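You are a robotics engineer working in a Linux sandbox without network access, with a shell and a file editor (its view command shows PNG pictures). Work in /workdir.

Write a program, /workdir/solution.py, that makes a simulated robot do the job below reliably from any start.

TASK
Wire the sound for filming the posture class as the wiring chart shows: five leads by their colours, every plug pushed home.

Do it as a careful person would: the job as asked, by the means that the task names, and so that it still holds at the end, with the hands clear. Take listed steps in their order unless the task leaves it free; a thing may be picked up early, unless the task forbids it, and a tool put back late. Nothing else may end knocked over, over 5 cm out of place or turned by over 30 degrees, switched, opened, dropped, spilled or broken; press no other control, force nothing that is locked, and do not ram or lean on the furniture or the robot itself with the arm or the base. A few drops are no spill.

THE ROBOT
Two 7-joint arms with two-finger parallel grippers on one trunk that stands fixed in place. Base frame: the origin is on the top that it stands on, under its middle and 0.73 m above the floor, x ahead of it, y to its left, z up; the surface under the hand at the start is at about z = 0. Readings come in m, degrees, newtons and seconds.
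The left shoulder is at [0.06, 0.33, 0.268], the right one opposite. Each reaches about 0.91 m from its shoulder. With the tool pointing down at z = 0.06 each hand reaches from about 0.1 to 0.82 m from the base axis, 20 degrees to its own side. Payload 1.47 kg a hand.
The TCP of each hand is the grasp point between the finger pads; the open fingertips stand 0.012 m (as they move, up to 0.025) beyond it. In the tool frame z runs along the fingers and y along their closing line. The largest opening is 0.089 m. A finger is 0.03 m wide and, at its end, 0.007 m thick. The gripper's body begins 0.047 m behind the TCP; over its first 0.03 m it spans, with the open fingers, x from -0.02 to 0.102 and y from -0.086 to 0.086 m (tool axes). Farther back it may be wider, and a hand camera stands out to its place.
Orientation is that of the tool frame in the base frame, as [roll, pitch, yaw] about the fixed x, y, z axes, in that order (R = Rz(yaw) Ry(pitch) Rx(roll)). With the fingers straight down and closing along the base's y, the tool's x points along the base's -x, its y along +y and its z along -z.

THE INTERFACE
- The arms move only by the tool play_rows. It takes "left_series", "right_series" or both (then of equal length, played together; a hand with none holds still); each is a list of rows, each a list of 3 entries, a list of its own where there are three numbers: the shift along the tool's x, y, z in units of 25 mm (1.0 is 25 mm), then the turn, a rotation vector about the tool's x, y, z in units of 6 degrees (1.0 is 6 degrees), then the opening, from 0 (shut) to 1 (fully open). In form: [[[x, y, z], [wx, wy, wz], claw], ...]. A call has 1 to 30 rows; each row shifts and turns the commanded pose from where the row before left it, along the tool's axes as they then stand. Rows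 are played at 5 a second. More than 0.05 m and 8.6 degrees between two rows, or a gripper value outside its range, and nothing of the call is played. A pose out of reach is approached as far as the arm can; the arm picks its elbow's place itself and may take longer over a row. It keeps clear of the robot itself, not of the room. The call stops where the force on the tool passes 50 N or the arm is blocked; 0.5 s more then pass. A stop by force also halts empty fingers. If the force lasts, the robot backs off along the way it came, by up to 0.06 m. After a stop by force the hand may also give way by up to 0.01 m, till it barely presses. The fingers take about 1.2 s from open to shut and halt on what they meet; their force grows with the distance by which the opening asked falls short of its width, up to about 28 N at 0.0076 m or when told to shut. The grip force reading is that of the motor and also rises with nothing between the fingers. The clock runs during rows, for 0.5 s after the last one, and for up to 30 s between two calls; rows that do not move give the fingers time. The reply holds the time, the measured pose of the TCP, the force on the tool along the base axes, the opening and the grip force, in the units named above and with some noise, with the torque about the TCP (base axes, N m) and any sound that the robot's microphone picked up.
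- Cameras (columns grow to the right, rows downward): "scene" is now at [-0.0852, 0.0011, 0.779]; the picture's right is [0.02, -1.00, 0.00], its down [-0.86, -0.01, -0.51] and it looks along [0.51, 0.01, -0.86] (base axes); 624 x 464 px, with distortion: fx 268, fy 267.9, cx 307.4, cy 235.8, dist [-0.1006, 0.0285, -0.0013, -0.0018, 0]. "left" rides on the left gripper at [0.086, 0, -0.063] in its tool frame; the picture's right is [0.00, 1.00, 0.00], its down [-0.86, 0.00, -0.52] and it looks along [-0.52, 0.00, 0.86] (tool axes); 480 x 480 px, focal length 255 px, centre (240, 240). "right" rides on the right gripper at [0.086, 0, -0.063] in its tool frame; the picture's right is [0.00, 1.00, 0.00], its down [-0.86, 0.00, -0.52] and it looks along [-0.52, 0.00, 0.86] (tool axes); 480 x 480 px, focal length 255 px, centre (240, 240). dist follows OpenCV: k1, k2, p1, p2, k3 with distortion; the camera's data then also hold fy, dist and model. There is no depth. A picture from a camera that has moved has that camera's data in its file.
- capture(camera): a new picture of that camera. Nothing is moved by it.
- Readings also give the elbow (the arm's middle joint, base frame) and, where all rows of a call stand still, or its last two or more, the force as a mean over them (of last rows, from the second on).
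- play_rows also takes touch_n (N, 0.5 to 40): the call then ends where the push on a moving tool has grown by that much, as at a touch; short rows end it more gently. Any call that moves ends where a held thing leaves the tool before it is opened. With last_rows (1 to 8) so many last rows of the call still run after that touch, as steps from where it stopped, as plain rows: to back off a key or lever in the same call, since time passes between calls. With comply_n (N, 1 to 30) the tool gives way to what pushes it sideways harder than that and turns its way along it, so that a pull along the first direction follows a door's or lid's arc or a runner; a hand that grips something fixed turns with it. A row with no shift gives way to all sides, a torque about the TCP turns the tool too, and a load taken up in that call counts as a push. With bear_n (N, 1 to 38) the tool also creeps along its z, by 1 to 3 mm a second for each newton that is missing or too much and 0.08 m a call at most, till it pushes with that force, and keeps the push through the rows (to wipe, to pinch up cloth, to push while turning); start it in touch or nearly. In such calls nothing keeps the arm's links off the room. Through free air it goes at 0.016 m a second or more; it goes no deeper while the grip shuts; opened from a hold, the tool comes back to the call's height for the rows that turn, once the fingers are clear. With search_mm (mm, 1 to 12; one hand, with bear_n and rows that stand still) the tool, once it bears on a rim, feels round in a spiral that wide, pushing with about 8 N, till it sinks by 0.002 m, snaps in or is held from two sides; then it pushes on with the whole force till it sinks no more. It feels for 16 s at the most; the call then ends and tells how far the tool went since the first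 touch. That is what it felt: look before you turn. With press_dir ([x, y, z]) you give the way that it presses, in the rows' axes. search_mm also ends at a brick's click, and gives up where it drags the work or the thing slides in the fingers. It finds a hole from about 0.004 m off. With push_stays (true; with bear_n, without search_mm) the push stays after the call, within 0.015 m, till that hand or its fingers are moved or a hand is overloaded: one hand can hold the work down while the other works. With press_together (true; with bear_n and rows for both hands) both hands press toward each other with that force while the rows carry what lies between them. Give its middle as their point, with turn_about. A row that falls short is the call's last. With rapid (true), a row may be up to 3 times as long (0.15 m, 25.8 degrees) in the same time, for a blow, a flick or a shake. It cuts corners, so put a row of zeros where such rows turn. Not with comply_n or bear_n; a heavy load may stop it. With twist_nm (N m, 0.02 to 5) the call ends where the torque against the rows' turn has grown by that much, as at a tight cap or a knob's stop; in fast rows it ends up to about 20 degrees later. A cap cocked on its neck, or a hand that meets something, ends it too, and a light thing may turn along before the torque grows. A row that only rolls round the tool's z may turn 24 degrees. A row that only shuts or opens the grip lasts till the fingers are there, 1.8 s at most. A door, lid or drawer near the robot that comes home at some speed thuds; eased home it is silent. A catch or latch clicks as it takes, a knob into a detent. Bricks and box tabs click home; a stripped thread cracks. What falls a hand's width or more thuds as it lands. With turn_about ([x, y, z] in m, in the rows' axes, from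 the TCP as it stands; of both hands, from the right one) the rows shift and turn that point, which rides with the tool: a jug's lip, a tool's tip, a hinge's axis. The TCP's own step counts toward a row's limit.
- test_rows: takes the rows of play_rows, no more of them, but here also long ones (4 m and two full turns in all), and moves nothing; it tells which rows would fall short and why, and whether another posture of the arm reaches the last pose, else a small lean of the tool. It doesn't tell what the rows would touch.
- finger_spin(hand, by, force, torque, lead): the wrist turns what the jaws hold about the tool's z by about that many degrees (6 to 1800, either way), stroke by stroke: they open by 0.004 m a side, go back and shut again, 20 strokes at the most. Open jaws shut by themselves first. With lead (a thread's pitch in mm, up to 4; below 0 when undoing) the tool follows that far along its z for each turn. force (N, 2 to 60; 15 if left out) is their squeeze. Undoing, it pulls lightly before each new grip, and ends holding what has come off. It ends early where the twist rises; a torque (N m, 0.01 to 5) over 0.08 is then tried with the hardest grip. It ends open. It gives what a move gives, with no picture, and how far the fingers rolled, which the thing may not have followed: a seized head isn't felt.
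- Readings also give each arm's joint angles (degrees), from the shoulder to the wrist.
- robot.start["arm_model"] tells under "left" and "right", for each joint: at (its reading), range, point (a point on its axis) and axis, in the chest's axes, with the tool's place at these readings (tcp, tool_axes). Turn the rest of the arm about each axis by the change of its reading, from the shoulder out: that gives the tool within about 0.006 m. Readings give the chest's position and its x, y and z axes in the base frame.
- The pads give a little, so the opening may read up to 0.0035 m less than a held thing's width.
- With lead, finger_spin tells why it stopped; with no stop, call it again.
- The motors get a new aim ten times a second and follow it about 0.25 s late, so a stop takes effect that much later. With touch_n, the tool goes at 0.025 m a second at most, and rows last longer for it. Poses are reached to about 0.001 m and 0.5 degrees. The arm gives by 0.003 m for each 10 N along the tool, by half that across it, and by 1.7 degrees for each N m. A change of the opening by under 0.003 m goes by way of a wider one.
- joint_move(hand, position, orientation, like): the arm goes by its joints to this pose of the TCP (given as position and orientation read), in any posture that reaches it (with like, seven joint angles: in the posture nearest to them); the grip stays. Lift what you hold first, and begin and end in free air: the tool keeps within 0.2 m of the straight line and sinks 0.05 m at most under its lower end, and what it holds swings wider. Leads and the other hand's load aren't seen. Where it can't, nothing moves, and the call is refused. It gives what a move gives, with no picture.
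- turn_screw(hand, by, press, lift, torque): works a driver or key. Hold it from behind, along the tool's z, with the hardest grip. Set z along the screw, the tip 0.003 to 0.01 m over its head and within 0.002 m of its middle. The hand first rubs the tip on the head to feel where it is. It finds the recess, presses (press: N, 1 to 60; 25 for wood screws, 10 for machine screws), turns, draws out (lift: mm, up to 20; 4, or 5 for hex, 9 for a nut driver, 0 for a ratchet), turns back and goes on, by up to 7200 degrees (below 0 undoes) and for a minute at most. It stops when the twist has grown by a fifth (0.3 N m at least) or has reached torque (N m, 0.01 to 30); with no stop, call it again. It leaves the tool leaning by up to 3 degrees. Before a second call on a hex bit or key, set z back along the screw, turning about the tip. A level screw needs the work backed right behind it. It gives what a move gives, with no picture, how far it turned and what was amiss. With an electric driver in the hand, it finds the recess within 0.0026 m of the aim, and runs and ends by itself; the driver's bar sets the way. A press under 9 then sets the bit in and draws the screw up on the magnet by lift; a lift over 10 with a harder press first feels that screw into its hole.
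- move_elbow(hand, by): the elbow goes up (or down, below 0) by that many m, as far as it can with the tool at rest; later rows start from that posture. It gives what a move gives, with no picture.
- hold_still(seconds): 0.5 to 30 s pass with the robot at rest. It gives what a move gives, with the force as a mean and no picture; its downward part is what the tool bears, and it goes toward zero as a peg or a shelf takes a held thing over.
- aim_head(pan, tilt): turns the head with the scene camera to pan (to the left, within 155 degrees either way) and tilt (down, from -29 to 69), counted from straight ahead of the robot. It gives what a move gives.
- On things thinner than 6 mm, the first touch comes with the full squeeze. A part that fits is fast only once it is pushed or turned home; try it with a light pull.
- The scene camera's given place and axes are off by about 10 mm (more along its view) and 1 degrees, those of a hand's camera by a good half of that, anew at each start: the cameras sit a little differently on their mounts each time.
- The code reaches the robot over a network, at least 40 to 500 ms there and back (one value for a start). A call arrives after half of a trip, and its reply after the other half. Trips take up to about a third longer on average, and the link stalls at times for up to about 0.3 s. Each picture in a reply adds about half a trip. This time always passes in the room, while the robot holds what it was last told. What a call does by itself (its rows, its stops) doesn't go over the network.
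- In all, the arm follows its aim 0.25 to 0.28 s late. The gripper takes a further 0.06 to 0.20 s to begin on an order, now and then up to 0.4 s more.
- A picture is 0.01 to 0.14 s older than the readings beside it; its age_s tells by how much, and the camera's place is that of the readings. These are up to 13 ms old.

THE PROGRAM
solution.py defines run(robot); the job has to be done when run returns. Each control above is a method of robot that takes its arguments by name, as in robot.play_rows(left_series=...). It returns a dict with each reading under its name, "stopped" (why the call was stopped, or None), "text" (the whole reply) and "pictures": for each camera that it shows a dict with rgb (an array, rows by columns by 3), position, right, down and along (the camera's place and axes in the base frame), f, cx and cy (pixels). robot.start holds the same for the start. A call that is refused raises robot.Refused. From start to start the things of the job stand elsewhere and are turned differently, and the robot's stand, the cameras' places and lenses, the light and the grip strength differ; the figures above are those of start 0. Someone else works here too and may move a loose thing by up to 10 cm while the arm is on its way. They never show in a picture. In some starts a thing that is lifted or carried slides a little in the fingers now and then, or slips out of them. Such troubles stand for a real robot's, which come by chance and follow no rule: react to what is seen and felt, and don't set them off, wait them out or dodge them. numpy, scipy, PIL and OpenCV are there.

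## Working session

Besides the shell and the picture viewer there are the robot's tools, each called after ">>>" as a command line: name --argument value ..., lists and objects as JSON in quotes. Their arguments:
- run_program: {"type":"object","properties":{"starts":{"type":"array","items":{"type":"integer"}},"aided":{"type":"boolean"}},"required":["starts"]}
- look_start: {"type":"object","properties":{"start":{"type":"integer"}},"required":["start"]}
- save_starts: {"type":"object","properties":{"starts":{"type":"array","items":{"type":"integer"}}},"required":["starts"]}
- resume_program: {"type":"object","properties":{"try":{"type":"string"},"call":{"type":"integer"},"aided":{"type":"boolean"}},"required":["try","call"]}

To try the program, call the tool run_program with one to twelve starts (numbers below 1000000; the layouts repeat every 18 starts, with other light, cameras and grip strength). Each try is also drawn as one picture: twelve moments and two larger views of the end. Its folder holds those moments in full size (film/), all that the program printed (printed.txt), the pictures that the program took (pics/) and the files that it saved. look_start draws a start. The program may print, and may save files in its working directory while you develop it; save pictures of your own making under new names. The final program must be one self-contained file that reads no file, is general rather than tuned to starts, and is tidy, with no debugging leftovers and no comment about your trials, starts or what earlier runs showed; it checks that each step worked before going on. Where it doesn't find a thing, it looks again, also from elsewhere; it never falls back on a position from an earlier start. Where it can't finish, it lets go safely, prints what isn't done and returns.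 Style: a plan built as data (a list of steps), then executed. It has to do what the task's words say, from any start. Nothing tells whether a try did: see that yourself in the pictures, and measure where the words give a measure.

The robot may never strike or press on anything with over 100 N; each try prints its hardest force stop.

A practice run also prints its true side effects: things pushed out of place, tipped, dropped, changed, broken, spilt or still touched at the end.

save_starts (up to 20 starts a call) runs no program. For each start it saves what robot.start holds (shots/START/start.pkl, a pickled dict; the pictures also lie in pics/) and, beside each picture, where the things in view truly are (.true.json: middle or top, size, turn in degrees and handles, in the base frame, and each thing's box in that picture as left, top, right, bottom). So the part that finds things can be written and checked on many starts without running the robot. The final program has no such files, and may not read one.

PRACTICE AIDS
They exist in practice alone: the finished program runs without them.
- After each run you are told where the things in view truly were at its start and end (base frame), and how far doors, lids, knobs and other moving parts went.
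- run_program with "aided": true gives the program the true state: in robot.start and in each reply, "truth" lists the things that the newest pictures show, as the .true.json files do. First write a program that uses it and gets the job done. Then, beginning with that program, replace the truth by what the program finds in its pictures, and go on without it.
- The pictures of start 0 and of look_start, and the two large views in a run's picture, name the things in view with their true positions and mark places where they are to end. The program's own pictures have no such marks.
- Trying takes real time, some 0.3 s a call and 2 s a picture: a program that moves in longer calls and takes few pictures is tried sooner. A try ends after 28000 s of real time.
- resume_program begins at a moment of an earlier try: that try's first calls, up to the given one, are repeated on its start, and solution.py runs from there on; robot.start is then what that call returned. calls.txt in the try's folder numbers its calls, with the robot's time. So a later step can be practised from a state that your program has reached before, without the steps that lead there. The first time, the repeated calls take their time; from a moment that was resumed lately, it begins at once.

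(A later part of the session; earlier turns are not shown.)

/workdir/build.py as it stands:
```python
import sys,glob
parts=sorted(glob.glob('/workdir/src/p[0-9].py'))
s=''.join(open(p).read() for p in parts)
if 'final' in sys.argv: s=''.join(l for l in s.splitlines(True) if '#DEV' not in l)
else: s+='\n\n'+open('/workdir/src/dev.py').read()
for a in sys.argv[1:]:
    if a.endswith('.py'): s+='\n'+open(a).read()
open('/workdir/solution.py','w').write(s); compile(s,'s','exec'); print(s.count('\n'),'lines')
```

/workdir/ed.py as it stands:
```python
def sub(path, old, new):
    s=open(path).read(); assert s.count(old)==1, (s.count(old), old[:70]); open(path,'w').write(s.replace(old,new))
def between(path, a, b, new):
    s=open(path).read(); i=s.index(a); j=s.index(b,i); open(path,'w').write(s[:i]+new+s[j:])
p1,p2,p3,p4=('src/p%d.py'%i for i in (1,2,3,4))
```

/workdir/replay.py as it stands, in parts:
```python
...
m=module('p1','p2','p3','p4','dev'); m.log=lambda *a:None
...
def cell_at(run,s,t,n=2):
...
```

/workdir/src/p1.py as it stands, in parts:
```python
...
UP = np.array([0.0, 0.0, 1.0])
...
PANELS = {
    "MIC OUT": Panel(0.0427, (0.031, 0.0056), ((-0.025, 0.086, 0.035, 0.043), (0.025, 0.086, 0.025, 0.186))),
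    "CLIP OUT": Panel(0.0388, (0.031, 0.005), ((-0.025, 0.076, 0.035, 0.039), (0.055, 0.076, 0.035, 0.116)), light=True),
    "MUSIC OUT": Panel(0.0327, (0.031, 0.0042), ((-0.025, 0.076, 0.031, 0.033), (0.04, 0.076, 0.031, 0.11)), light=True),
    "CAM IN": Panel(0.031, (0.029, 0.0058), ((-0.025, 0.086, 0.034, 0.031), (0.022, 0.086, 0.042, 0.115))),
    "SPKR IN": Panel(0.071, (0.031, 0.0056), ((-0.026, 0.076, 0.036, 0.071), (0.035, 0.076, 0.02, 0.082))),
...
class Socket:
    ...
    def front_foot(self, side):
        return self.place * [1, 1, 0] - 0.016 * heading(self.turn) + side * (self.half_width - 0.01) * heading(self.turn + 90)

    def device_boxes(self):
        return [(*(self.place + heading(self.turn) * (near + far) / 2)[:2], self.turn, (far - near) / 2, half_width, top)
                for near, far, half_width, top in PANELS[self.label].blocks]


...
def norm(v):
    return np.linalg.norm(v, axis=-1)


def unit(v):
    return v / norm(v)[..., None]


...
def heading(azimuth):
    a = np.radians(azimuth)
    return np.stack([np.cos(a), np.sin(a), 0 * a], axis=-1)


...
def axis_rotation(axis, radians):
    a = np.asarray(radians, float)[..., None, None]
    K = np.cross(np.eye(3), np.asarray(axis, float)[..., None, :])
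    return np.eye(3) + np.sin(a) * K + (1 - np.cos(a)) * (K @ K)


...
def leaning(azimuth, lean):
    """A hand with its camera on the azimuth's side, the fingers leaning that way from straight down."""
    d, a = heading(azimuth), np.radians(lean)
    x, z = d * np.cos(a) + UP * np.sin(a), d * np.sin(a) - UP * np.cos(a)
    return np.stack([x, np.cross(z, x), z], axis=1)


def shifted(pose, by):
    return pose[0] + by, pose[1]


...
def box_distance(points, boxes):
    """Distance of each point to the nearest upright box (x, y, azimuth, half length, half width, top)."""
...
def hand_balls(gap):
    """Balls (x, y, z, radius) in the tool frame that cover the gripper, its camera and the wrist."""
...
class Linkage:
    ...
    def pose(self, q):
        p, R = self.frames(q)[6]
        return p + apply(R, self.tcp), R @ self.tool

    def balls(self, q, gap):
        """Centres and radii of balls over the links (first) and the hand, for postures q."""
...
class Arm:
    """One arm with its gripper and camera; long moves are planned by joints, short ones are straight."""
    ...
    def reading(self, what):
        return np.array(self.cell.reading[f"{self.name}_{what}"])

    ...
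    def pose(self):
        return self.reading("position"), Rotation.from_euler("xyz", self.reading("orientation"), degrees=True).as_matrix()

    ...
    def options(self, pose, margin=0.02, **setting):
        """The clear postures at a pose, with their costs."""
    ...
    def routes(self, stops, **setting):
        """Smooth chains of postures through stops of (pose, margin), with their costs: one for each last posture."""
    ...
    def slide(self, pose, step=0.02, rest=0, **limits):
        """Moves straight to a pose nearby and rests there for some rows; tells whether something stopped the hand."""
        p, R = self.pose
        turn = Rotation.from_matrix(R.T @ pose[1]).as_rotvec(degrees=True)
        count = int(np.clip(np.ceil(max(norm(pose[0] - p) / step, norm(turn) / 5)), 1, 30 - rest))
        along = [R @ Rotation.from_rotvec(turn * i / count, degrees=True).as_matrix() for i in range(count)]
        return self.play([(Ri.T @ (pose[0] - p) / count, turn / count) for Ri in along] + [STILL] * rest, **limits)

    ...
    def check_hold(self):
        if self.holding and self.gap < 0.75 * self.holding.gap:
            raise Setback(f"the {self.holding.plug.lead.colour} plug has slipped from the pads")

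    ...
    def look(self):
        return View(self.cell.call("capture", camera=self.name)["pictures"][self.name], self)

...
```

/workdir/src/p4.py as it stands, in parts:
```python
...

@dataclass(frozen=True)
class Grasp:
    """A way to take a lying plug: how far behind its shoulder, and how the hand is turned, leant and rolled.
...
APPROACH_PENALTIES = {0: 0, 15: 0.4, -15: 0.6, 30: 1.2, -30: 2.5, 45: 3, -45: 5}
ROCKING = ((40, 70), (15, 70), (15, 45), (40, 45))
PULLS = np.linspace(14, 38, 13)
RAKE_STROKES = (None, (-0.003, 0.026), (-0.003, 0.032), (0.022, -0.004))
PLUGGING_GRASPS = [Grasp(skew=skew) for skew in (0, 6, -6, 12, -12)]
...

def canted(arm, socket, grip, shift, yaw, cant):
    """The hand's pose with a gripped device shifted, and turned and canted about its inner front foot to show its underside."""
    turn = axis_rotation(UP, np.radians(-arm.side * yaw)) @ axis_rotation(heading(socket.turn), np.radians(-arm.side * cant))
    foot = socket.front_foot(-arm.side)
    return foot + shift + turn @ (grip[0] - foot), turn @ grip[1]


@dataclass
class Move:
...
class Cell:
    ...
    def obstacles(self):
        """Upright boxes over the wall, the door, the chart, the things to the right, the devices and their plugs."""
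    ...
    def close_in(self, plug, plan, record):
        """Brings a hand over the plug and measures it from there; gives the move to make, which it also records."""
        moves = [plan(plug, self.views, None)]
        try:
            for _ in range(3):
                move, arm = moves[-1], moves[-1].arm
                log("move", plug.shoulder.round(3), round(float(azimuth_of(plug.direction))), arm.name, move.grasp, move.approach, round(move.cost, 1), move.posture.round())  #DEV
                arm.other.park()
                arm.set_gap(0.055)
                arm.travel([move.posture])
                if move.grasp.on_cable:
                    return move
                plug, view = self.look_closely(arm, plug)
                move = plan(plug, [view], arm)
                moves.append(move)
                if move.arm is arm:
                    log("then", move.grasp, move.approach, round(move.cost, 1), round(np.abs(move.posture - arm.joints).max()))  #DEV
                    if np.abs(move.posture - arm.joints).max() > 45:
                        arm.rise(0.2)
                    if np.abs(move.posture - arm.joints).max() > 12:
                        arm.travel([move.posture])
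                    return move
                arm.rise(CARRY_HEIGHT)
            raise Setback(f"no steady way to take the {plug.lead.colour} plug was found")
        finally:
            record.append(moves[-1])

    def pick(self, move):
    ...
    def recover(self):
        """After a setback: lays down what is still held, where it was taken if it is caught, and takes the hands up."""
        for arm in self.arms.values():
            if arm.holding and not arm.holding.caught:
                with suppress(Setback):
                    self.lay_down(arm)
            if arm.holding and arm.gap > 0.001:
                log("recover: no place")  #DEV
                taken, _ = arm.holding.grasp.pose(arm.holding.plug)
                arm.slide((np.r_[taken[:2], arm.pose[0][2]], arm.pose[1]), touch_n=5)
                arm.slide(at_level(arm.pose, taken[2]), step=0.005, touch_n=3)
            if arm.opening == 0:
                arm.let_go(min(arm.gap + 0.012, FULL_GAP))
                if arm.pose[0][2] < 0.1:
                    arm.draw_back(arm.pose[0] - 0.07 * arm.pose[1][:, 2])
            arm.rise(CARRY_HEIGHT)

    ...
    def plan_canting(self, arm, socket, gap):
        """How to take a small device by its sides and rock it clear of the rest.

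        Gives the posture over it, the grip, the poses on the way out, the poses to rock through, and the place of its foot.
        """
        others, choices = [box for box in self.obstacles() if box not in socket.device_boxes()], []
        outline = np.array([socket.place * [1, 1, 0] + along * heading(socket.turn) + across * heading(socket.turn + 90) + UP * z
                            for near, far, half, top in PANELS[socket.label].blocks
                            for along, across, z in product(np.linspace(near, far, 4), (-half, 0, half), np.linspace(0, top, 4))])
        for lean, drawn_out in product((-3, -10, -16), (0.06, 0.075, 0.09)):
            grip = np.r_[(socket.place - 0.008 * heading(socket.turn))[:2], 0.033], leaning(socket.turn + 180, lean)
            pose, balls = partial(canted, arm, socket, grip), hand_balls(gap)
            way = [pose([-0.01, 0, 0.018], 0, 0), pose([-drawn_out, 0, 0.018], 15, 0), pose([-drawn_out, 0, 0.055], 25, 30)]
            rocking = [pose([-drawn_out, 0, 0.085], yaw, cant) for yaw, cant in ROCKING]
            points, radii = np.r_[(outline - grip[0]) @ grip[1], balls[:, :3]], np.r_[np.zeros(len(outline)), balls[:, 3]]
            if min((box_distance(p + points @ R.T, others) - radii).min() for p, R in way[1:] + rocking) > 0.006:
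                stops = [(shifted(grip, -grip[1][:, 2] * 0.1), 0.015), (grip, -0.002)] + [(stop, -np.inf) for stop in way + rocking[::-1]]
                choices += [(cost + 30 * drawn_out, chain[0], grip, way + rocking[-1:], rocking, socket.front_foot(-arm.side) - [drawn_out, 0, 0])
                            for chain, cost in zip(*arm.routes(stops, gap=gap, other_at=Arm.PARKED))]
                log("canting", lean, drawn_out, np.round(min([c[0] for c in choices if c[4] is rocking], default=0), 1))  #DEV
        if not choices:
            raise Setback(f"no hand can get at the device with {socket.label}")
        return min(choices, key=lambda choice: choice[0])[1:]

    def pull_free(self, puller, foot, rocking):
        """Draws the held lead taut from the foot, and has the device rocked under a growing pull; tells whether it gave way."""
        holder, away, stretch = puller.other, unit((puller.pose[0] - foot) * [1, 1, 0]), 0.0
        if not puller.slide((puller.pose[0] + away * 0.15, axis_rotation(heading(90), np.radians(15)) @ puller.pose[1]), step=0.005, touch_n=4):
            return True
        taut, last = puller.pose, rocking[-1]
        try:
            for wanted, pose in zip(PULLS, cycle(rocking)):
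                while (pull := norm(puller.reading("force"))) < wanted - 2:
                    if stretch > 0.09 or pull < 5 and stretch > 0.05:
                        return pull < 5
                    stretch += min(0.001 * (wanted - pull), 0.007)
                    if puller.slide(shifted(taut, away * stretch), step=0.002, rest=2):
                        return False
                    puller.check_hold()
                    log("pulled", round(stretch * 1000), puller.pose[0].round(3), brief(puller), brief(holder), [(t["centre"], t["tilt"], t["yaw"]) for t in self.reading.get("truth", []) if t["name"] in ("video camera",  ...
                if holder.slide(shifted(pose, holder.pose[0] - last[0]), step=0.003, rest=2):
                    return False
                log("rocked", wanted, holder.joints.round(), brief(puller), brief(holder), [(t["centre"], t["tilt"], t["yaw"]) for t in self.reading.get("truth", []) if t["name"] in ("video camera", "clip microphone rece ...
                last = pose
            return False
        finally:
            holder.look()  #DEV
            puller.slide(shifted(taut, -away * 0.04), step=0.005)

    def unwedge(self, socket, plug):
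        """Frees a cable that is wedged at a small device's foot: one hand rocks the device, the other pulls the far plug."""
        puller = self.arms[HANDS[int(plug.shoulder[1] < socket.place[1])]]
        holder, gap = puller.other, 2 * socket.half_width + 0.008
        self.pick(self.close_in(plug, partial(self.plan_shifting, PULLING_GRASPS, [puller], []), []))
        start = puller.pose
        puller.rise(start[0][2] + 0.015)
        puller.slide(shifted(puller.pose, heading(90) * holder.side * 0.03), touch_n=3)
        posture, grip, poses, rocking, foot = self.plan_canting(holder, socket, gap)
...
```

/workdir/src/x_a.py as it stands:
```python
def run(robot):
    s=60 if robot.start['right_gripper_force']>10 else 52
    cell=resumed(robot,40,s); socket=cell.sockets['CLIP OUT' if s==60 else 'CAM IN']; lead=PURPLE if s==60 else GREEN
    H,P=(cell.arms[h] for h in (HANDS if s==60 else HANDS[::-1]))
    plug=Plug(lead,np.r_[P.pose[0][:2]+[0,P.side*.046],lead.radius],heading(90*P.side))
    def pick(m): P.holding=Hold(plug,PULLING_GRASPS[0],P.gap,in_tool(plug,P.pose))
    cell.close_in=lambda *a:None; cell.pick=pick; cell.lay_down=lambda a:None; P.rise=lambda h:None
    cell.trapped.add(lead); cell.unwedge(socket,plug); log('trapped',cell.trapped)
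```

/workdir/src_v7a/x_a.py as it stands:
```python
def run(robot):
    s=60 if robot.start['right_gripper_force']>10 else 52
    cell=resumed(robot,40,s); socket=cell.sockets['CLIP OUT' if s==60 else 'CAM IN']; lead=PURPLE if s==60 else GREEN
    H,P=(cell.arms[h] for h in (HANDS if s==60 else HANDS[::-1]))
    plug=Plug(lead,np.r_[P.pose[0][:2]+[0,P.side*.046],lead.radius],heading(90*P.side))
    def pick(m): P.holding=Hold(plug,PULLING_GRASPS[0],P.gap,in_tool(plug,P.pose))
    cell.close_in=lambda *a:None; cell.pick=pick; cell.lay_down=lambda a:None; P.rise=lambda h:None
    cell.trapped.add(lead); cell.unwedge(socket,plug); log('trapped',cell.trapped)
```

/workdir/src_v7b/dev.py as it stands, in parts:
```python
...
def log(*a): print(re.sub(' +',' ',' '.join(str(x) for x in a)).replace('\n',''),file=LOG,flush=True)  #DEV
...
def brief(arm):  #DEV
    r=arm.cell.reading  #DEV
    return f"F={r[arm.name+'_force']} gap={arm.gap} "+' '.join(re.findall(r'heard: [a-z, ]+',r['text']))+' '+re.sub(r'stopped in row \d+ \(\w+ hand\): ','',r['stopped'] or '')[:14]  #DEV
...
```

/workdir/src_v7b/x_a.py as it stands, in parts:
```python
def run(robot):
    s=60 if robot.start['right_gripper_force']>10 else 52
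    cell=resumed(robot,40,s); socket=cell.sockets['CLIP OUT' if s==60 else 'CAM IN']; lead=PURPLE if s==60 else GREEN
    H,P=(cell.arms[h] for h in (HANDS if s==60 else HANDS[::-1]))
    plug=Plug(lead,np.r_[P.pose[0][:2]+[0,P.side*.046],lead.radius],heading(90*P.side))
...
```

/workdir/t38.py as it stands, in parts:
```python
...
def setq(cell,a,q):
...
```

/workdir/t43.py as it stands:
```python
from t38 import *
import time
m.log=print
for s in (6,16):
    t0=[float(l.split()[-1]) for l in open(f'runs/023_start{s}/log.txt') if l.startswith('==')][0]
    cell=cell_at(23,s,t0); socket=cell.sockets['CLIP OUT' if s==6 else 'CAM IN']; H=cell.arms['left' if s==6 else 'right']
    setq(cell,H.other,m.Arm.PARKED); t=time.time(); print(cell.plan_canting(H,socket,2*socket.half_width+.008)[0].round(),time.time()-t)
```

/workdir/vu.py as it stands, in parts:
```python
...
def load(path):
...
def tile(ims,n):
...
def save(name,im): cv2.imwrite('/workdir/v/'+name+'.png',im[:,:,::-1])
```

```bash
cd /workdir && cat > t53.py <<'E'
from t38 import *
from itertools import product
m.log=print
for s in (6,16):
    t0=[float(l.split()[-1]) for l in open(f'runs/023_start{s}/log.txt') if l.startswith('==')][0]
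    cell=cell_at(23,s,t0); socket=cell.sockets['CLIP OUT' if s==6 else 'CAM IN']; arm=cell.arms['left' if s==6 else 'right']
    setq(cell,arm.other,m.Arm.PARKED); gap=2*socket.half_width+.008
    others=[b for b in cell.obstacles() if b not in socket.device_boxes()]
    outline = np.array([socket.place * [1, 1, 0] + along * m.heading(socket.turn) + across * m.heading(socket.turn + 90) + m.UP * z for near, far, half, top in m.PANELS[socket.label].blocks for along, across, z in product(np.linspace(near, far, 4), (-half, 0, half), np.linspace(0, top, 4))])
    for d in (.06,.075,.09,.105):
        grip = np.r_[(socket.place - 0.008 * m.heading(socket.turn))[:2], 0.033], m.leaning(socket.turn + 180, -3); balls=m.hand_balls(gap)
        P=lambda *a:m.canted(arm,socket,grip,*a)
        way=[P([-d,0,.018],0,0),P([-d,0,.018],8,0),P([-d,0,.018],15,0),P([-d,0,.055],15,30),P([-d,0,.055],25,30)]+[P([-d,0,.085],*r) for r in m.ROCKING]
        points, radii = np.r_[(outline - grip[0]) @ grip[1], balls[:, :3]], np.r_[np.zeros(len(outline)), balls[:, 3]]
        print(d,[round((m.box_distance(p + points @ R.T, others) - radii).min()*1000) for p,R in way],[len(arm.options(w,-np.inf,gap=gap,other_at=m.Arm.PARKED)[0]) for w in way])
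E
python3 t53.py
```

```text
0.06 [19, 9, 0, 27, 18, 0, 30, 44, 13] [29, 31, 35, 37, 48, 31, 55, 47, 32]
0.075 [19, 7, 0, 27, 15, 0, 27, 42, 11] [22, 21, 19, 30, 42, 33, 56, 40, 33]
0.09 [19, 9, 9, 27, 14, 4, 25, 41, 10] [12, 13, 15, 21, 34, 34, 59, 33, 28]
0.105 [27, 22, 23, 32, 23, 13, 30, 44, 17] [6, 7, 8, 9, 30, 36, 31, 28, 27]
0.06 [19, 6, 0, 11, 11, -8, 4, 32, 3] [40, 43, 44, 52, 54, 60, 52, 31, 32]
0.075 [19, 6, 0, 11, 11, 0, 18, 33, 3] [39, 40, 41, 50, 53, 33, 54, 58, 32]
0.09 [19, 6, 2, 11, 13, 0, 23, 33, 3] [22, 20, 25, 49, 51, 34, 59, 59, 33]
0.105 [21, 13, 15, 18, 16, 7, 25, 34, 7] [20, 18, 15, 40, 50, 35, 31, 60, 35]
```

```bash
cd /workdir && cat > e4.py <<'E'
from ed import *
sub(p4,"((40, 70), (15, 70), (15, 45), (40, 45))","((35, 70), (10, 70), (10, 45), (35, 45))")
sub(p4,"0.018], 15, 0), pose([-drawn_out, 0, 0.055], 25, 30)]","0.018], 6, 0), pose([-drawn_out, 0, 0.055], 20, 30)]")
sub(p4,"(0.06, 0.075, 0.09)):","(0.075, 0.09, 0.105)):")
E
python3 e4.py && python3 build.py && python3 t43.py | cut -c1-150; python3 build.py src/res.py src/x_a.py
```

```text
1984 lines
canting -3 0.105 0
canting -10 0.105 0
canting -16 0.105 0
2015 linesTraceback (most recent call last):
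  File "/workdir/t43.py", line 7, in <module>
    setq(cell,H.other,m.Arm.PARKED); t=time.time(); print(cell.plan_canting(H,socket,2*socket.half_width+.008)[0].round(),time.time()-t)
                                                          ~~~~~~~~~~~~~~~~~^^^^^^^^^^^^^^^^^^^^^^^^^^^^^^^^^^^
  File "sol", line 1774, in plan_canting
m.Setback: no hand can get at the device with CLIP OUT
```

```bash
cd /workdir && cat > t53.py <<'E'
from t38 import *
from itertools import product
m.log=print
for s in (6,):
    t0=[float(l.split()[-1]) for l in open(f'runs/023_start{s}/log.txt') if l.startswith('==')][0]
    cell=cell_at(23,s,t0); socket=cell.sockets['CLIP OUT' if s==6 else 'CAM IN']; arm=cell.arms['left' if s==6 else 'right']
    setq(cell,arm.other,m.Arm.PARKED); gap=2*socket.half_width+.008
    others=[b for b in cell.obstacles() if b not in socket.device_boxes()]
    outline = np.array([socket.place * [1, 1, 0] + along * m.heading(socket.turn) + across * m.heading(socket.turn + 90) + m.UP * z for near, far, half, top in m.PANELS[socket.label].blocks for along, across, z in product(np.linspace(near, far, 4), (-half, 0, half), np.linspace(0, top, 4))])
    for d,y in product((.06,.075,.09),(0,.02,.04)):
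        grip = np.r_[(socket.place - 0.008 * m.heading(socket.turn))[:2], 0.033], m.leaning(socket.turn + 180, -3); balls=m.hand_balls(gap)
        P=lambda *a:m.canted(arm,socket,grip,*a); y*=arm.side
        way=[P([-.01,0,.018],0,0),P([-.05,0,.018],6,0),P([-d,y,.055],20,30)]+[P([-d,y,.085],*r) for r in m.ROCKING[::-1]]
        points, radii = np.r_[(outline - grip[0]) @ grip[1], balls[:, :3]], np.r_[np.zeros(len(outline)), balls[:, 3]]
        D=[(m.box_distance(p + points @ R.T, others) - radii) for p,R in way]
        stops=[(m.shifted(grip, -grip[1][:, 2] * 0.1), 0.015), (grip, -0.002)] + [(stop, -np.inf) for stop in way]
        print(d,y,[round(x.min()*1000) for x in D],points[D[-1].argmin()].round(3),[np.round(min(arm.routes(stops[:k],gap=gap,other_at=m.Arm.PARKED)[1],default=0),1) for k in range(4,10)])
E
python3 t53.py | sed 's/np.float64//g'
```

```text
0.06 0 [5, 13, 25, 20, 45, 37, 0] [-0.082  0.035  0.037] [(3.8), (5.7), (6.8), (7.1), (7.2), (7.0)]
0.06 0.02 [5, 13, 30, 37, 57, 53, 17] [-0.082  0.035  0.037] [(3.8), (6.1), (9.3), (9.9), np.int64(0), np.int64(0)]
0.06 0.04 [5, 13, 42, 48, 69, 68, 34] [-0.088  0.035 -0.078] [(3.8), (7.8), (7.5), (7.4), (7.5), (7.3)]
0.075 0 [5, 13, 22, 17, 47, 35, 0] [-0.082  0.035  0.037] [(3.8), (5.9), (6.9), (7.5), (7.6), (7.5)]
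0.075 0.02 [5, 13, 29, 35, 62, 51, 14] [-0.082  0.035  0.037] [(3.8), (6.2), np.int64(0), np.int64(0), np.int64(0), np.int64(0)]
0.075 0.04 [5, 13, 40, 46, 75, 68, 33] [-0.082  0.035  0.037] [(3.8), np.int64(0), np.int64(0), np.int64(0), np.int64(0), np.int64(0)]
0.09 0 [5, 13, 20, 15, 46, 33, 3] [-0.083  0.035  0.024] [(3.8), (6.1), (7.2), (7.9), (8.1), (7.9)]
0.09 0.02 [5, 13, 31, 32, 61, 50, 16] [-0.082  0.035  0.037] [(3.8), (6.5), (7.7), (7.7), (8.0), (7.9)]
0.09 0.04 [5, 13, 42, 47, 75, 67, 34] [-0.082  0.035  0.037] [(3.8), np.int64(0), np.int64(0), np.int64(0), np.int64(0), np.int64(0)]
```

```bash
cd /workdir && cat > e5.py <<'E'
from ed import *
between(p4,'''        for lean, drawn_out in product(''','''        if not choices:''','''        for lean, drawn_out, aside in product((-3, -10), (0.06, 0.075, 0.09), (0.02, 0.03, 0.04)):
            grip = np.r_[(socket.place - 0.008 * heading(socket.turn))[:2], 0.033], leaning(socket.turn + 180, lean)
            pose, balls, out = partial(canted, arm, socket, grip), hand_balls(gap), np.array([-drawn_out, arm.side * aside, 0])
            way = [pose([-0.01, 0, 0.018], 0, 0), pose([-0.05, 0, 0.018], 6, 0), pose(out + UP * 0.055, 20, 30)]
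            rocking = [pose(out + UP * 0.085, yaw, cant) for yaw, cant in ROCKING]
            points, radii = np.r_[(outline - grip[0]) @ grip[1], balls[:, :3]], np.r_[np.zeros(len(outline)), balls[:, 3]]
            if min((box_distance(p + points @ R.T, others) - radii).min() for p, R in way[1:] + rocking) > 0.008:
                stops = [(shifted(grip, -grip[1][:, 2] * 0.1), 0.015), (grip, -0.002)] + [(stop, -np.inf) for stop in way + rocking[::-1]]
                choices += [(cost, chain[0], grip, way + rocking[-1:], rocking, socket.front_foot(-arm.side) + out)
                            for chain, cost in zip(*arm.routes(stops, gap=gap, other_at=Arm.PARKED))]
                log("canting", lean, drawn_out, aside, np.round(min([c[0] for c in choices if c[4] is rocking], default=0), 1))  #DEV
''')
E
python3 e5.py && python3 build.py && python3 t43.py 2>&1 | cut -c1-150 | head -24; python3 build.py src/res.py src/x_a.py
```

```text
1984 lines
canting -3 0.06 0.02 0
canting -3 0.06 0.03 7.9
canting -3 0.06 0.04 7.3
canting -3 0.075 0.02 0
canting -3 0.075 0.03 7.1
canting -3 0.075 0.04 0
canting -3 0.09 0.02 7.9
canting -3 0.09 0.03 7.8
canting -3 0.09 0.04 0
canting -10 0.06 0.02 0
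canting -10 0.06 0.03 0
canting -10 0.06 0.04 0
canting -10 0.075 0.02 0
canting -10 0.075 0.03 0
canting -10 0.075 0.04 0
canting -10 0.09 0.02 0
canting -10 0.09 0.03 0
canting -10 0.09 0.04 0
[-38. -48.  62. 154.  48.  60. 167.] 0.9348905086517334
Traceback (most recent call last):
  File "/workdir/t43.py", line 7, in <module>
    setq(cell,H.other,m.Arm.PARKED); t=time.time(); print(cell.plan_canting(H,socket,2*socket.half_width+.008)[0].round(),time.time()-t)
                                                          ~~~~~~~~~~~~~~~~~^^^^^^^^^^^^^^^^^^^^^^^^^^^^^^^^^^^
  File "sol", line 1774, in plan_canting
2015 lines
```

>>> resume_program --try "040_start60" --call 87 --aided true

```text
start 60: the program ran to its end; ended at 219 s after 40 calls; force stops 0; side effects: sd purple lead b is still touched; sd purple lead is still touched; picture: runs/049_start60/film.png
truly, at the start (base frame, m): red lead middle [0.238, -0.01, 0.003]; red plug middle [0.237, 0.292, 0.007], turned 1.0 degrees; red plug middle [0.237, -0.312, 0.007], turned 179.0 degrees; yellow lead middle [0.14, -0.069, 0.003]; yellow plug middle [0.109, 0.168, 0.006], turned 23.0 degrees; yellow plug middle [0.171, -0.306, 0.006], turned 15.0 degrees; green lead middle [0.3, -0.099, 0.004]; green plug middle [0.3, 0.125, 0.006], turned -8.0 degrees; green plug middle [0.31, -0.322, 0.006], turned 179.0 degrees; blue lead middle [0.203, -0.08, 0.003]; blue plug middle [0.204, 0.134, 0.006], turned 178.0 degrees; blue plug middle [0.204, -0.294, 0.006], turned 3.0 degrees; purple lead middle [0.327, 0.048, 0.004]; purple plug middle [0.385, 0.308, 0.008], turned -61.0 degrees; purple plug middle [0.274, -0.213, 0.008], turned 0.0 degrees; video camera middle [0.396, -0.235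, 0.058], turned -90.0 degrees
truly, at the end (base frame, m): red lead middle [0.238, -0.01, 0.003]; red plug middle [0.237, 0.292, 0.007], turned 1.0 degrees; red plug middle [0.237, -0.312, 0.007], turned 179.0 degrees; yellow lead middle [0.14, -0.069, 0.003]; yellow plug middle [0.109, 0.168, 0.006], turned 23.0 degrees; yellow plug middle [0.171, -0.306, 0.006], turned 15.0 degrees; green lead middle [0.295, -0.111, 0.004]; green plug middle [0.279, 0.113, 0.006], turned 5.0 degrees; green plug middle [0.294, -0.335, 0.006], turned -12.0 degrees; blue lead middle [0.203, -0.08, 0.003]; blue plug middle [0.204, 0.134, 0.006], turned 178.0 degrees; blue plug middle [0.204, -0.294, 0.006], turned 3.0 degrees; purple lead middle [0.276, 0.1, 0.009]; purple plug middle [0.355, 0.251, 0.007], turned -83.0 degrees; purple plug middle [0.276, -0.149, 0.023], turned -12.0 degrees; sound mixer middle [0.384, -0.05, 0.03], turned -90.0 degrees
```

```bash
cd /workdir && grep -v "^canting\|^MOVED" runs/049_start60/log.txt | cut -c1-200 | tail -60
```

```text
at device [-0.4 1.2 -0.4] F=[0.8, 0.3, -0.1] gap=0.0728 
canted [-2. 0. -1.] 0.0 [-48. -41. 83. 158. 62. 46. 161.] F=[-0.6, 0.2, -4.9] gap=0.0701 
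canted [ 0. -0. 1.] 0.0 [-30. -34. 69. 165. 54. 38. 165.] F=[0.9, -3.3, -5.2] gap=0.0701 
canted [ 0. -0. 0.] 0.0 [-33. -22. 36. 165. 53. 56. 120.] F=[-1.0, 0.1, -3.8] gap=0.0701 
canted [-0. 0. -1.] 0.0 [-38. -4. 31. 151. 39. 69. 112.] F=[-0.5, -0.8, -3.5] gap=0.0701 
pulled 7 [ 0.28 -0.154 0.043] F=[0.4, 7.6, 1.5] gap=0.007 F=[1.1, -7.8, -5.3] gap=0.0701 [([0.342, 0.228, 0.106], 45, -125.0)]
pulled 13 [ 0.282 -0.16 0.044] F=[-0.1, 13.8, 2.4] gap=0.007 F=[0.3, -15.3, -6.1] gap=0.0701 [([0.341, 0.225, 0.105], 45, -125.0)]
rocked 14.0 [-41. 24. 26. 140. 34. 78. 109.] F=[0.2, 12.2, 2.5] gap=0.007 F=[-0.3, -12.2, -5.6] gap=0.0701 [([0.344, 0.229, 0.079], 70, -125.0)]
pulled 17 [ 0.282 -0.165 0.043] F=[0.0, 16.5, 2.8] gap=0.007 F=[-0.2, -15.8, -8.0] gap=0.0701 [([0.343, 0.227, 0.079], 70, -124.0)]
rocked 16.0 [-48. 14. 22. 156. 51. 73. 102.] F=[-0.5, 17.9, 2.4] gap=0.007 F=[-0.4, -18.6, -7.6] gap=0.0701 [([0.325, 0.251, 0.079], 70, -101.0)]
rocked 18.0 [-40. -19. 28. 166. 58. 67. 115.] F=[-1.2, 18.3, 3.7] gap=0.007 F=[0.1, -18.8, -8.3] gap=0.0701 [([0.323, 0.25, 0.104], 46, -100.0)]
rocked 20.0 [-38. -4. 33. 152. 40. 68. 112.] F=[0.1, 14.8, 2.1] gap=0.007 F=[-0.5, -15.5, -7.7] gap=0.0701 [([0.34, 0.225, 0.106], 45, -125.0)]
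pulled 24 [ 0.281 -0.171 0.044] F=[-0.2, 20.6, 3.6] gap=0.007 F=[0.7, -20.3, -8.1] gap=0.0701 [([0.34, 0.223, 0.105], 45, -124.0)]
rocked 22.0 [-45. 24. 29. 139. 32. 78. 110.] F=[-0.1, 0.4, 0.0] gap=0.007 F=[0.8, 0.4, -5.7] gap=0.0701 [([0.345, 0.233, 0.081], 69, -126.0)]
pulled 31 [ 0.28 -0.181 0.042] F=[0.3, 0.1, -0.3] gap=0.007 F=[-0.4, -1.0, -3.6] gap=0.0701 [([0.345, 0.233, 0.081], 69, -126.0)]
pulled 38 [ 0.282 -0.188 0.043] F=[-1.1, 1.6, 0.4] gap=0.007 F=[-0.9, -0.7, -4.1] gap=0.0701 [([0.345, 0.233, 0.081], 69, -126.0)]
pulled 45 [ 0.28 -0.194 0.042] F=[-0.6, -0.4, -0.2] gap=0.007 F=[-0.3, -0.1, -4.1] gap=0.0701 [([0.345, 0.233, 0.081], 69, -126.0)]
pulled 52 [ 0.28 -0.202 0.042] F=[-0.6, 0.2, -1.1] gap=0.007 F=[-0.7, 0.4, -4.3] gap=0.0701 [([0.345, 0.233, 0.081], 69, -126.0)]
put back [ 1. -0. -1.] F=[-4.0, 0.2, 1.8] gap=0.0701 
trapped set()
```

```bash
cd /workdir; ls runs/049_start60/pics runs/049_start60/film; python3 - <<'E'
from vu import *
import glob
ims=[load(p)['rgb'] for p in sorted(glob.glob('runs/049_start60/pics/*.png'))]
f=cv2.imread(sorted(glob.glob('runs/049_start60/film/*.png'))[-1])[:,:,::-1]; print(f.shape)
ims.append(cv2.resize(f[100:300,150:350],(480,480),interpolation=cv2.INTER_CUBIC))
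save('a',tile(ims,3))
E
grep MOVED runs/049_start60/log.txt | tail -5
```

```text
runs/049_start60/film:
00_135s.png
01_146s.png
02_154s.png
03_154s.png
04_163s.png
05_173s.png
06_184s.png
07_195s.png
08_206s.png
09_206s.png
10_219s.png
11_219s.png

runs/049_start60/pics:
143_left.json
143_left.png
152_left.json
152_left.png
(400, 640, 3)
MOVED clip microphone receiver t 203.0 total [-60. 38. 35.] -20.0
MOVED clip microphone receiver t 206.0 total [-47. -5. 18.] -6.0
MOVED clip microphone receiver t 208.6 total [-8. 1. 17.] 0.0
MOVED clip microphone receiver t 209.8 total [ 0. 0. 11.] 0.0
MOVED clip microphone receiver t 211.9 total [ 1. 0. -1.] 0.0
```

View /workdir/v/a.png

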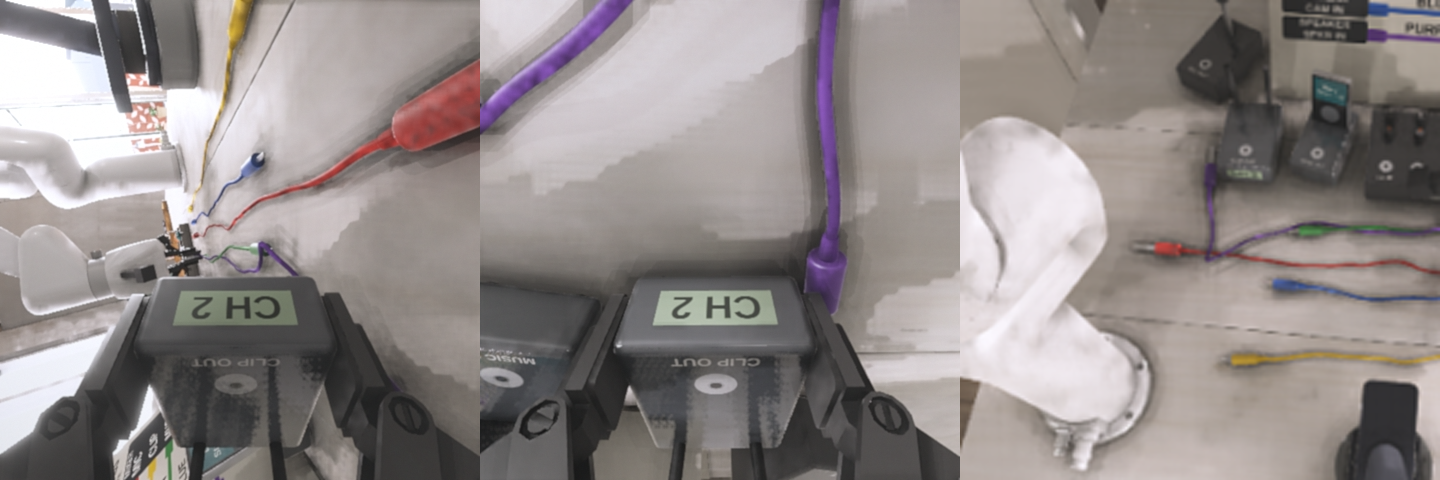

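```bash
cd /workdir && cp -r src src_v7c && cat > e6.py <<'E'
from ed import *
between(p4,"ROCKING = ","RAKE_STROKES","ROCKING = ((35, 0), (35, 1), (22, 1), (10, 1), (10, 0), (10, -1), (22, -1), (35, -1))\nPULLS = np.linspace(14, 37, 48)\n")
between(p4,'def canted(arm','@dataclass\nclass Move','''def canted(arm, socket, grip, shift, yaw, cant):
    """The hand's pose with a gripped device shifted, turned about its inner front foot, and canted to show its underside."""
    turn = axis_rotation(UP, np.radians(-arm.side * yaw)) @ axis_rotation(heading(socket.turn), np.radians(-arm.side * cant))
    foot, raised = socket.front_foot(-arm.side), UP * (2 * socket.half_width - 0.01) * np.sin(np.radians(cant))
    return foot + shift + raised + turn @ (grip[0] - foot), turn @ grip[1]


''')
sub(p4,'''        Gives the posture over it, the grip, the poses on the way out, the poses to rock through, and the place of its foot.
        """
''','''        Gives the posture over it, the grip, the poses on the way out, the poses to rock through, and the place of its foot.
        A heavy device would pivot in the fingers, and so is kept just off the table.
        """
        lift, cant = (0.025, 56) if PANELS[socket.label].light else (0.006, 48)
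''')
between(p4,'''        for lean, drawn_out, aside in product(''','''            points, radii = np.r_[(outline''','''        for lean, drawn_out, aside in product((-3, -10, -16), (0.06, 0.075, 0.09), (0.02, 0.03, 0.04)):
            grip = np.r_[(socket.place - 0.008 * heading(socket.turn))[:2], 0.033], leaning(socket.turn + 180, lean)
            pose, balls, out = partial(canted, arm, socket, grip), hand_balls(gap), np.array([-drawn_out, arm.side * aside, lift])
            way = [pose([-0.01, 0, min(lift, 0.018)], 0, 0), pose([-0.05, 0, min(lift, 0.018)], 5, 0), pose(out, 20, 25)]
            rocking = [pose(out, yaw, cant + 12 * more) for yaw, more in ROCKING]
''')
sub(p4,"for p, R in way[1:] + rocking) > 0.008:","for p, R in way[1:] + rocking) > 0.006:")
sub(p4,"for stop in way + rocking[::-1]]","for stop in way + rocking[::-2]]")
between(p4,'    def pull_free(self','    def unwedge(self','''    def pull_free(self, puller, foot, rocking):
        """Has the device rocked under a growing pull on the lead; tells whether that came free and was drawn clear."""
        holder, away, last = puller.other, unit((puller.pose[0] - foot) * [1, 1, 0]), rocking[-1]
        puller.slide((puller.pose[0], axis_rotation(heading(90), np.radians(15)) @ puller.pose[1]), touch_n=4)
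        try:
            for wanted, pose in zip(PULLS, cycle(rocking)):
                for _ in range(5):
                    slack = norm(puller.reading("force")) < 3.5
                    if slack and not puller.slide(shifted(puller.pose, away * 0.15), step=0.005, touch_n=4):
                        puller.check_hold()
                        return True
                    lack = wanted - norm(puller.reading("force"))
                    if abs(lack) < 2.5:
                        break
                    puller.slide(shifted(puller.pose, away * np.clip(0.0013 * lack, -0.012, 0.009)), step=0.002, rest=2)
                    puller.check_hold()
                    log("pulled", slack, puller.pose[0].round(3), brief(puller))  #DEV
                if holder.slide(shifted(pose, holder.pose[0] - last[0]), step=0.003, rest=2):
                    break
                log("rocked", round(wanted), brief(puller), brief(holder), [(t["centre"], t["tilt"], t["yaw"]) for t in self.reading.get("truth", []) if t["name"] == ("video camera", "clip microphone receiver")[holder.side > 0]])  #DEV
                last = pose
            puller.slide(shifted(puller.pose, -away * 0.09), step=0.005)
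            return False
        finally:
            holder.look()  #DEV

''')
sub(p4,'''        try:
            for wanted, pose in zip(PULLS''','''        if True:  #X
            for wanted, pose in zip(PULLS''')
s=open(p4).read(); i=s.index('        if True:  #X\n'); j=s.index('        finally:\n            holder.look()  #DEV\n')
body=''.join(l[4:] for l in s[i:j].splitlines(True)[1:]); s=s[:i]+body+s[j+len('        finally:\n            holder.look()  #DEV\n'):]; open(p4,'w').write(s)
sub(p4,'''        if arm.opening == 0:
            for pose in way[::-1] + [shifted(grip, UP * 0.01)]:''','''        if arm.opening == 0:
            arm.look()  #DEV
            for pose in way[::-1] + [shifted(grip, UP * 0.008)]:''')
E
python3 e6.py && python3 build.py && python3 t43.py 2>&1 | cut -c1-150 | grep -v " 0$"; python3 build.py src/res.py src/x_a.py; grep -n "def pull_free" -A28 src/p4.py | cut -c1-140
```

```text
1985 lines
canting -3 0.06 0.02 8.8
canting -3 0.06 0.03 7.1
canting -3 0.06 0.04 7.0
canting -3 0.075 0.02 8.0
canting -3 0.09 0.02 8.6
canting -3 0.09 0.04 7.4
[-38. -48.  62. 154.  48.  60. 167.] 1.327949047088623
canting -10 0.09 0.02 8.2
canting -10 0.09 0.03 8.0
canting -10 0.09 0.04 7.8
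[-41. -47.  62. 157.  53.  52. 155.] 0.423677921295166
2016 lines
836:    def pull_free(self, puller, foot, rocking):
837-        """Has the device rocked under a growing pull on the lead; tells whether that came free and was drawn clear."""
838-        holder, away, last = puller.other, unit((puller.pose[0] - foot) * [1, 1, 0]), rocking[-1]
839-        puller.slide((puller.pose[0], axis_rotation(heading(90), np.radians(15)) @ puller.pose[1]), touch_n=4)
840-        for wanted, pose in zip(PULLS, cycle(rocking)):
841-            for _ in range(5):
842-                slack = norm(puller.reading("force")) < 3.5
843-                if slack and not puller.slide(shifted(puller.pose, away * 0.15), step=0.005, touch_n=4):
844-                    puller.check_hold()
845-                    return True
846-                lack = wanted - norm(puller.reading("force"))
847-                if abs(lack) < 2.5:
848-                    break
849-                puller.slide(shifted(puller.pose, away * np.clip(0.0013 * lack, -0.012, 0.009)), step=0.002, rest=2)
850-                puller.check_hold()
851-                log("pulled", slack, puller.pose[0].round(3), brief(puller))  #DEV
852-            if holder.slide(shifted(pose, holder.pose[0] - last[0]), step=0.003, rest=2):
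853-                break
854-            log("rocked", round(wanted), brief(puller), brief(holder), [(t["centre"], t["tilt"], t["yaw"]) for t in self.reading.get("tr
855-            last = pose
856-        puller.slide(shifted(puller.pose, -away * 0.09), step=0.005)
857-        return False
858-
859-    def unwedge(self, socket, plug):
860-        """Frees a cable that is wedged at a small device's foot: one hand rocks the device, the other pulls the far plug."""
861-        puller = self.arms[HANDS[int(plug.shoulder[1] < socket.place[1])]]
862-        holder, gap = puller.other, 2 * socket.half_width + 0.008
863-        self.pick(self.close_in(plug, partial(self.plan_shifting, PULLING_GRASPS, [puller], []), []))
864-        start = puller.pose
```

>>> resume_program --try "040_start52" --call 62 --aided true

```text
start 52: the program crashed; ended at 176 s after 23 calls; force stops 1, the hardest at 50 N; side effects: sd green lead a is still touched; sd green lead is still touched; picture: runs/050_start52/film.png
truly, at the start (base frame, m): red lead middle [0.243, -0.057, 0.003]; red plug middle [0.277, 0.243, 0.007], turned -5.0 degrees; red plug middle [0.206, -0.357, 0.007], turned 172.0 degrees; yellow lead middle [0.2, 0.076, 0.003]; yellow plug middle [0.186, 0.314, 0.006], turned 5.0 degrees; yellow plug middle [0.214, -0.162, 0.006], turned -165.0 degrees; green lead middle [0.377, -0.092, 0.003]; green plug middle [0.357, 0.131, 0.006], turned 6.0 degrees; green plug middle [0.396, -0.315, 0.007], turned -139.0 degrees; blue lead middle [0.223, -0.111, 0.004]; blue plug middle [0.35, -0.054, 0.006], turned 57.0 degrees; blue plug middle [0.161, -0.303, 0.006], turned -12.0 degrees; purple lead middle [0.32, -0.028, 0.003]; purple plug middle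 [0.326, 0.239, 0.007], turned 178.0 degrees; purple plug middle [0.316, -0.295, 0.007], turned 0.0 degrees; video camera middle [0.435, -0.225, 0.059], turned -86.0 degrees
truly, at the end (base frame, m): red lead middle [0.243, -0.057, 0.003]; red plug middle [0.278, 0.243, 0.008], turned 141.0 degrees; red plug middle [0.207, -0.357, 0.008], turned 158.0 degrees; yellow lead middle [0.2, 0.076, 0.003]; yellow plug middle [0.187, 0.315, 0.006], turned 8.0 degrees; yellow plug middle [0.214, -0.162, 0.006], turned -155.0 degrees; green lead middle [0.335, -0.073, 0.011]; green plug middle [0.355, 0.099, 0.023], turned 5.0 degrees; green plug middle [0.287, -0.254, 0.007], turned 168.0 degrees; blue lead middle [0.223, -0.106, 0.004]; blue plug middle [0.36, -0.005, 0.006], turned 84.0 degrees; blue plug middle [0.162, -0.303, 0.006], turned -13.0 degrees; purple lead middle [0.325, 0.005, 0.003]; purple plug middle [0.323, 0.27, 0.008], turned 176.0 degrees; purple plug middle [0.244, -0.23, 0.008], turned -39.0 degrees; music player middle [0.456, 0.102, 0.054], turned -92.0 degrees
Traceback (most recent call last):
  File "solution.py", line 2016, in run
    cell.trapped.add(lead); cell.unwedge(socket,plug); log('trapped',cell.trapped)
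                            ~~~~~~~~~~~~^^^^^^^^^^^^^
  File "solution.py", line 1826, in unwedge
    raise Setback(f"the device with {socket.label} met something")
<run_path>.Setback: the device with CAM IN met something
```

```bash
cd /workdir && grep -v "^canting\|^MOVED" runs/050_start52/log.txt | sed 's/gap=0.00[0-9]* //' | cut -c1-150 | tail -90; grep MOVED runs/050_start52/log.txt | tail -4
```

```text
at device [ 0.3 -0.4 0.5] F=[-0.4, 1.4, 1.4] gap=0.0717 
canted [-1. -0. -3.] 0.0 [-61. -27. 92. 158. 63. 25. 150.] F=[0.1, -1.3, -5.8] gap=0.07 
canted [-0. -2. 2.] 0.0 [-31. -18. 65. 168. 48. 16. 158.] F=[-0.1, -0.6, -8.4] gap=0.07 
STOP 155.8 play_rows stopped in row 14 (right hand): the force on the tool passed its limit at 50 N (the readings are from after the stop); the comman
put back [-47. -10. 10.] F=[-0.5, -4.4, 0.4] the force on t
MOVED video camera t 148.3 total [-10. 1. 2.] 1.0
MOVED video camera t 151.7 total [-47. 4. 6.] 6.0
MOVED video camera t 155.8 total [-82. 28. 1.] -13.0
MOVED video camera t 160.0 total [-77. 38. 1.] -18.0
```

```bash
cd /workdir && tail -26 runs/050_start52/calls.txt | tr '\n' ';'; ls runs/050_start52/film runs/050_start52/pics | tr '\n' ' '; cat runs/050_start52/log.txt | grep -v ^canting | cut -c1-200;  python3 - <<'E'
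from vu import *
import glob
ims=[load(p)['rgb'] for p in sorted(glob.glob('runs/050_start52/pics/*.png'))]
for k in (4,6,8,11):
    f=cv2.imread(sorted(glob.glob('runs/050_start52/film/*.png'))[k])[:,:,::-1]
    ims.append(cv2.resize(f[80:280,320:520],(480,480),interpolation=cv2.INTER_CUBIC))
save('a',tile(ims,3))
E
```

```text
60 118.0 s play_rows;61 119.2 s play_rows;62 120.9 s play_rows;63 122.4 s hold_still;64 124.7 s play_rows;65 126.3 s play_rows;66 130.7 s joint_move;67 134.3 s joint_move;68 136.6 s joint_move;69 141.1 s play_rows;70 142.4 s play_rows;71 144.5 s play_rows;72 146.7 s play_rows;73 148.3 s play_rows;74 151.7 s play_rows;75 155.8 s play_rows;76 156.3 s capture;77 160.0 s play_rows;78 161.8 s play_rows;79 163.6 s play_rows;80 165.3 s play_rows;81 165.7 s capture;82 168.5 s play_rows;83 170.5 s play_rows;84 172.4 s play_rows;85 175.3 s joint_move;runs/050_start52/film: 00_119s.png 01_126s.png 02_126s.png 03_134s.png 04_142s.png 05_142s.png 06_152s.png 07_152s.png 08_160s.png 09_169s.png 10_169s.png 11_176s.png  runs/050_start52/pics: 101_right.json 101_right.png 107_right.json 107_right.png at device [ 0.3 -0.4 0.5] F=[-0.4, 1.4, 1.4] gap=0.0717 
MOVED video camera t 148.3 total [-10. 1. 2.] 1.0
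canted [-1. -0. -3.] 0.0 [-61. -27. 92. 158. 63. 25. 150.] F=[0.1, -1.3, -5.8] gap=0.07 
MOVED video camera t 151.7 total [-47. 4. 6.] 6.0
canted [-0. -2. 2.] 0.0 [-31. -18. 65. 168. 48. 16. 158.] F=[-0.1, -0.6, -8.4] gap=0.07 
MOVED video camera t 155.8 total [-82. 28. 1.] -13.0
STOP 155.8 play_rows stopped in row 14 (right hand): the force on the tool passed its limit at 50 N (the readings are from after the stop); the commanded pose is now the measured one
MOVED video camera t 160.0 total [-77. 38. 1.] -18.0
put back [-47. -10. 10.] F=[-0.5, -4.4, 0.4] gap=0.0001 the force on t
```

View /workdir/v/a.png

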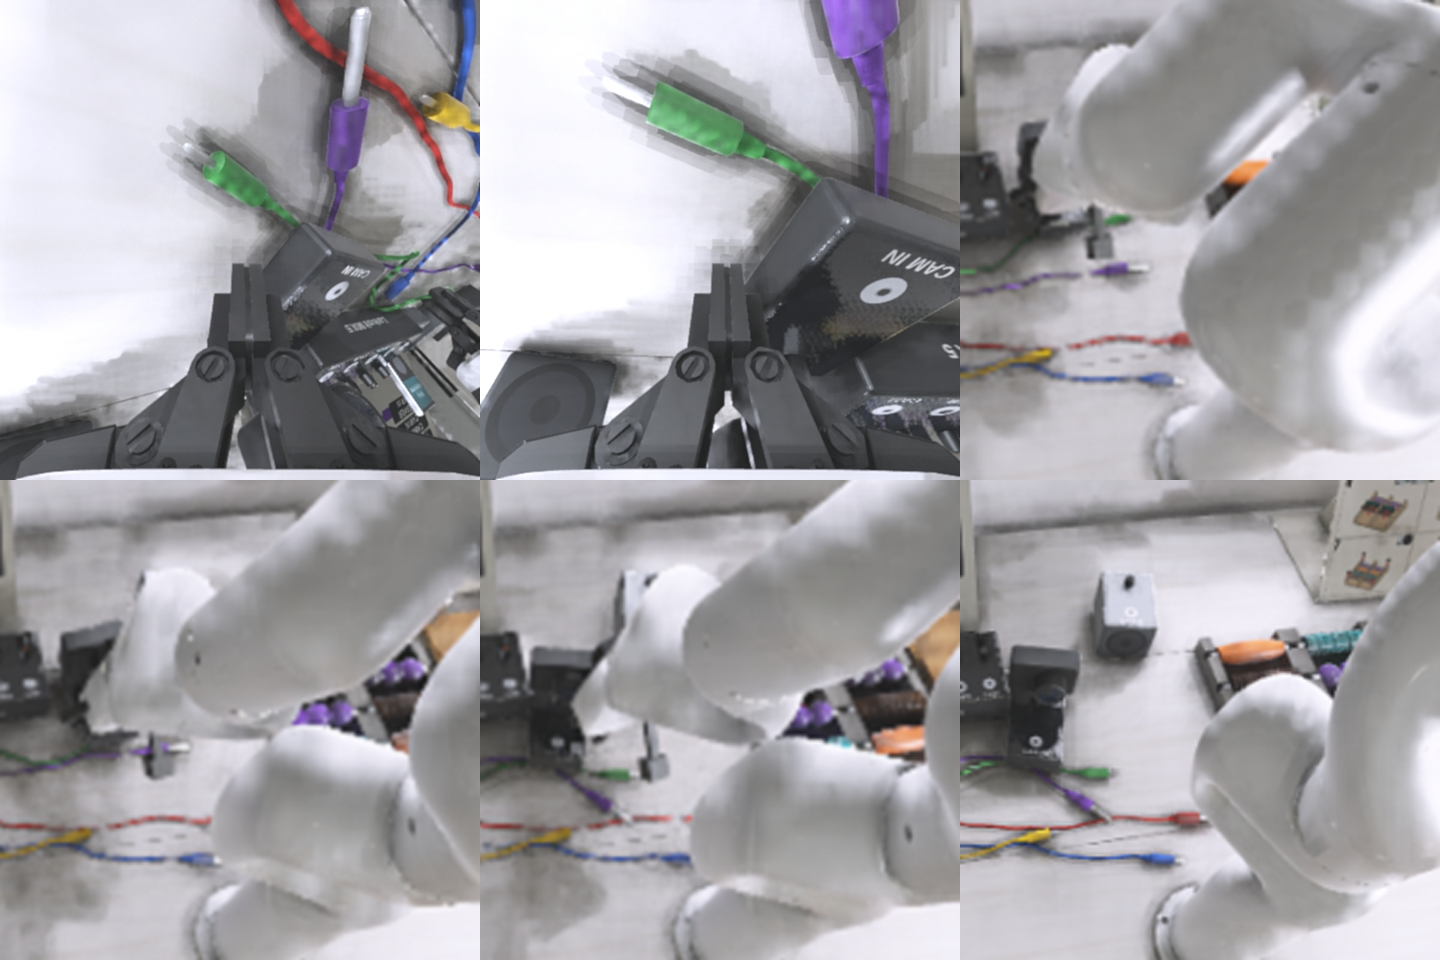

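```bash
cd /workdir && cat > e7.py <<'E'
from ed import *
sub(p4,'''        if arm.opening == 0:
            arm.look()  #DEV''','''        if arm.opening == 0 and arm.gap > gap / 2:
            arm.look()  #DEV''')
E
python3 e7.py && python3 build.py && python3 lint.py | grep -v "unused local"; cp -r src src_v7d
```

```text
1985 lines
unused globals {'run'}
foreign attrs on self/arm/cell/socket: set()
```

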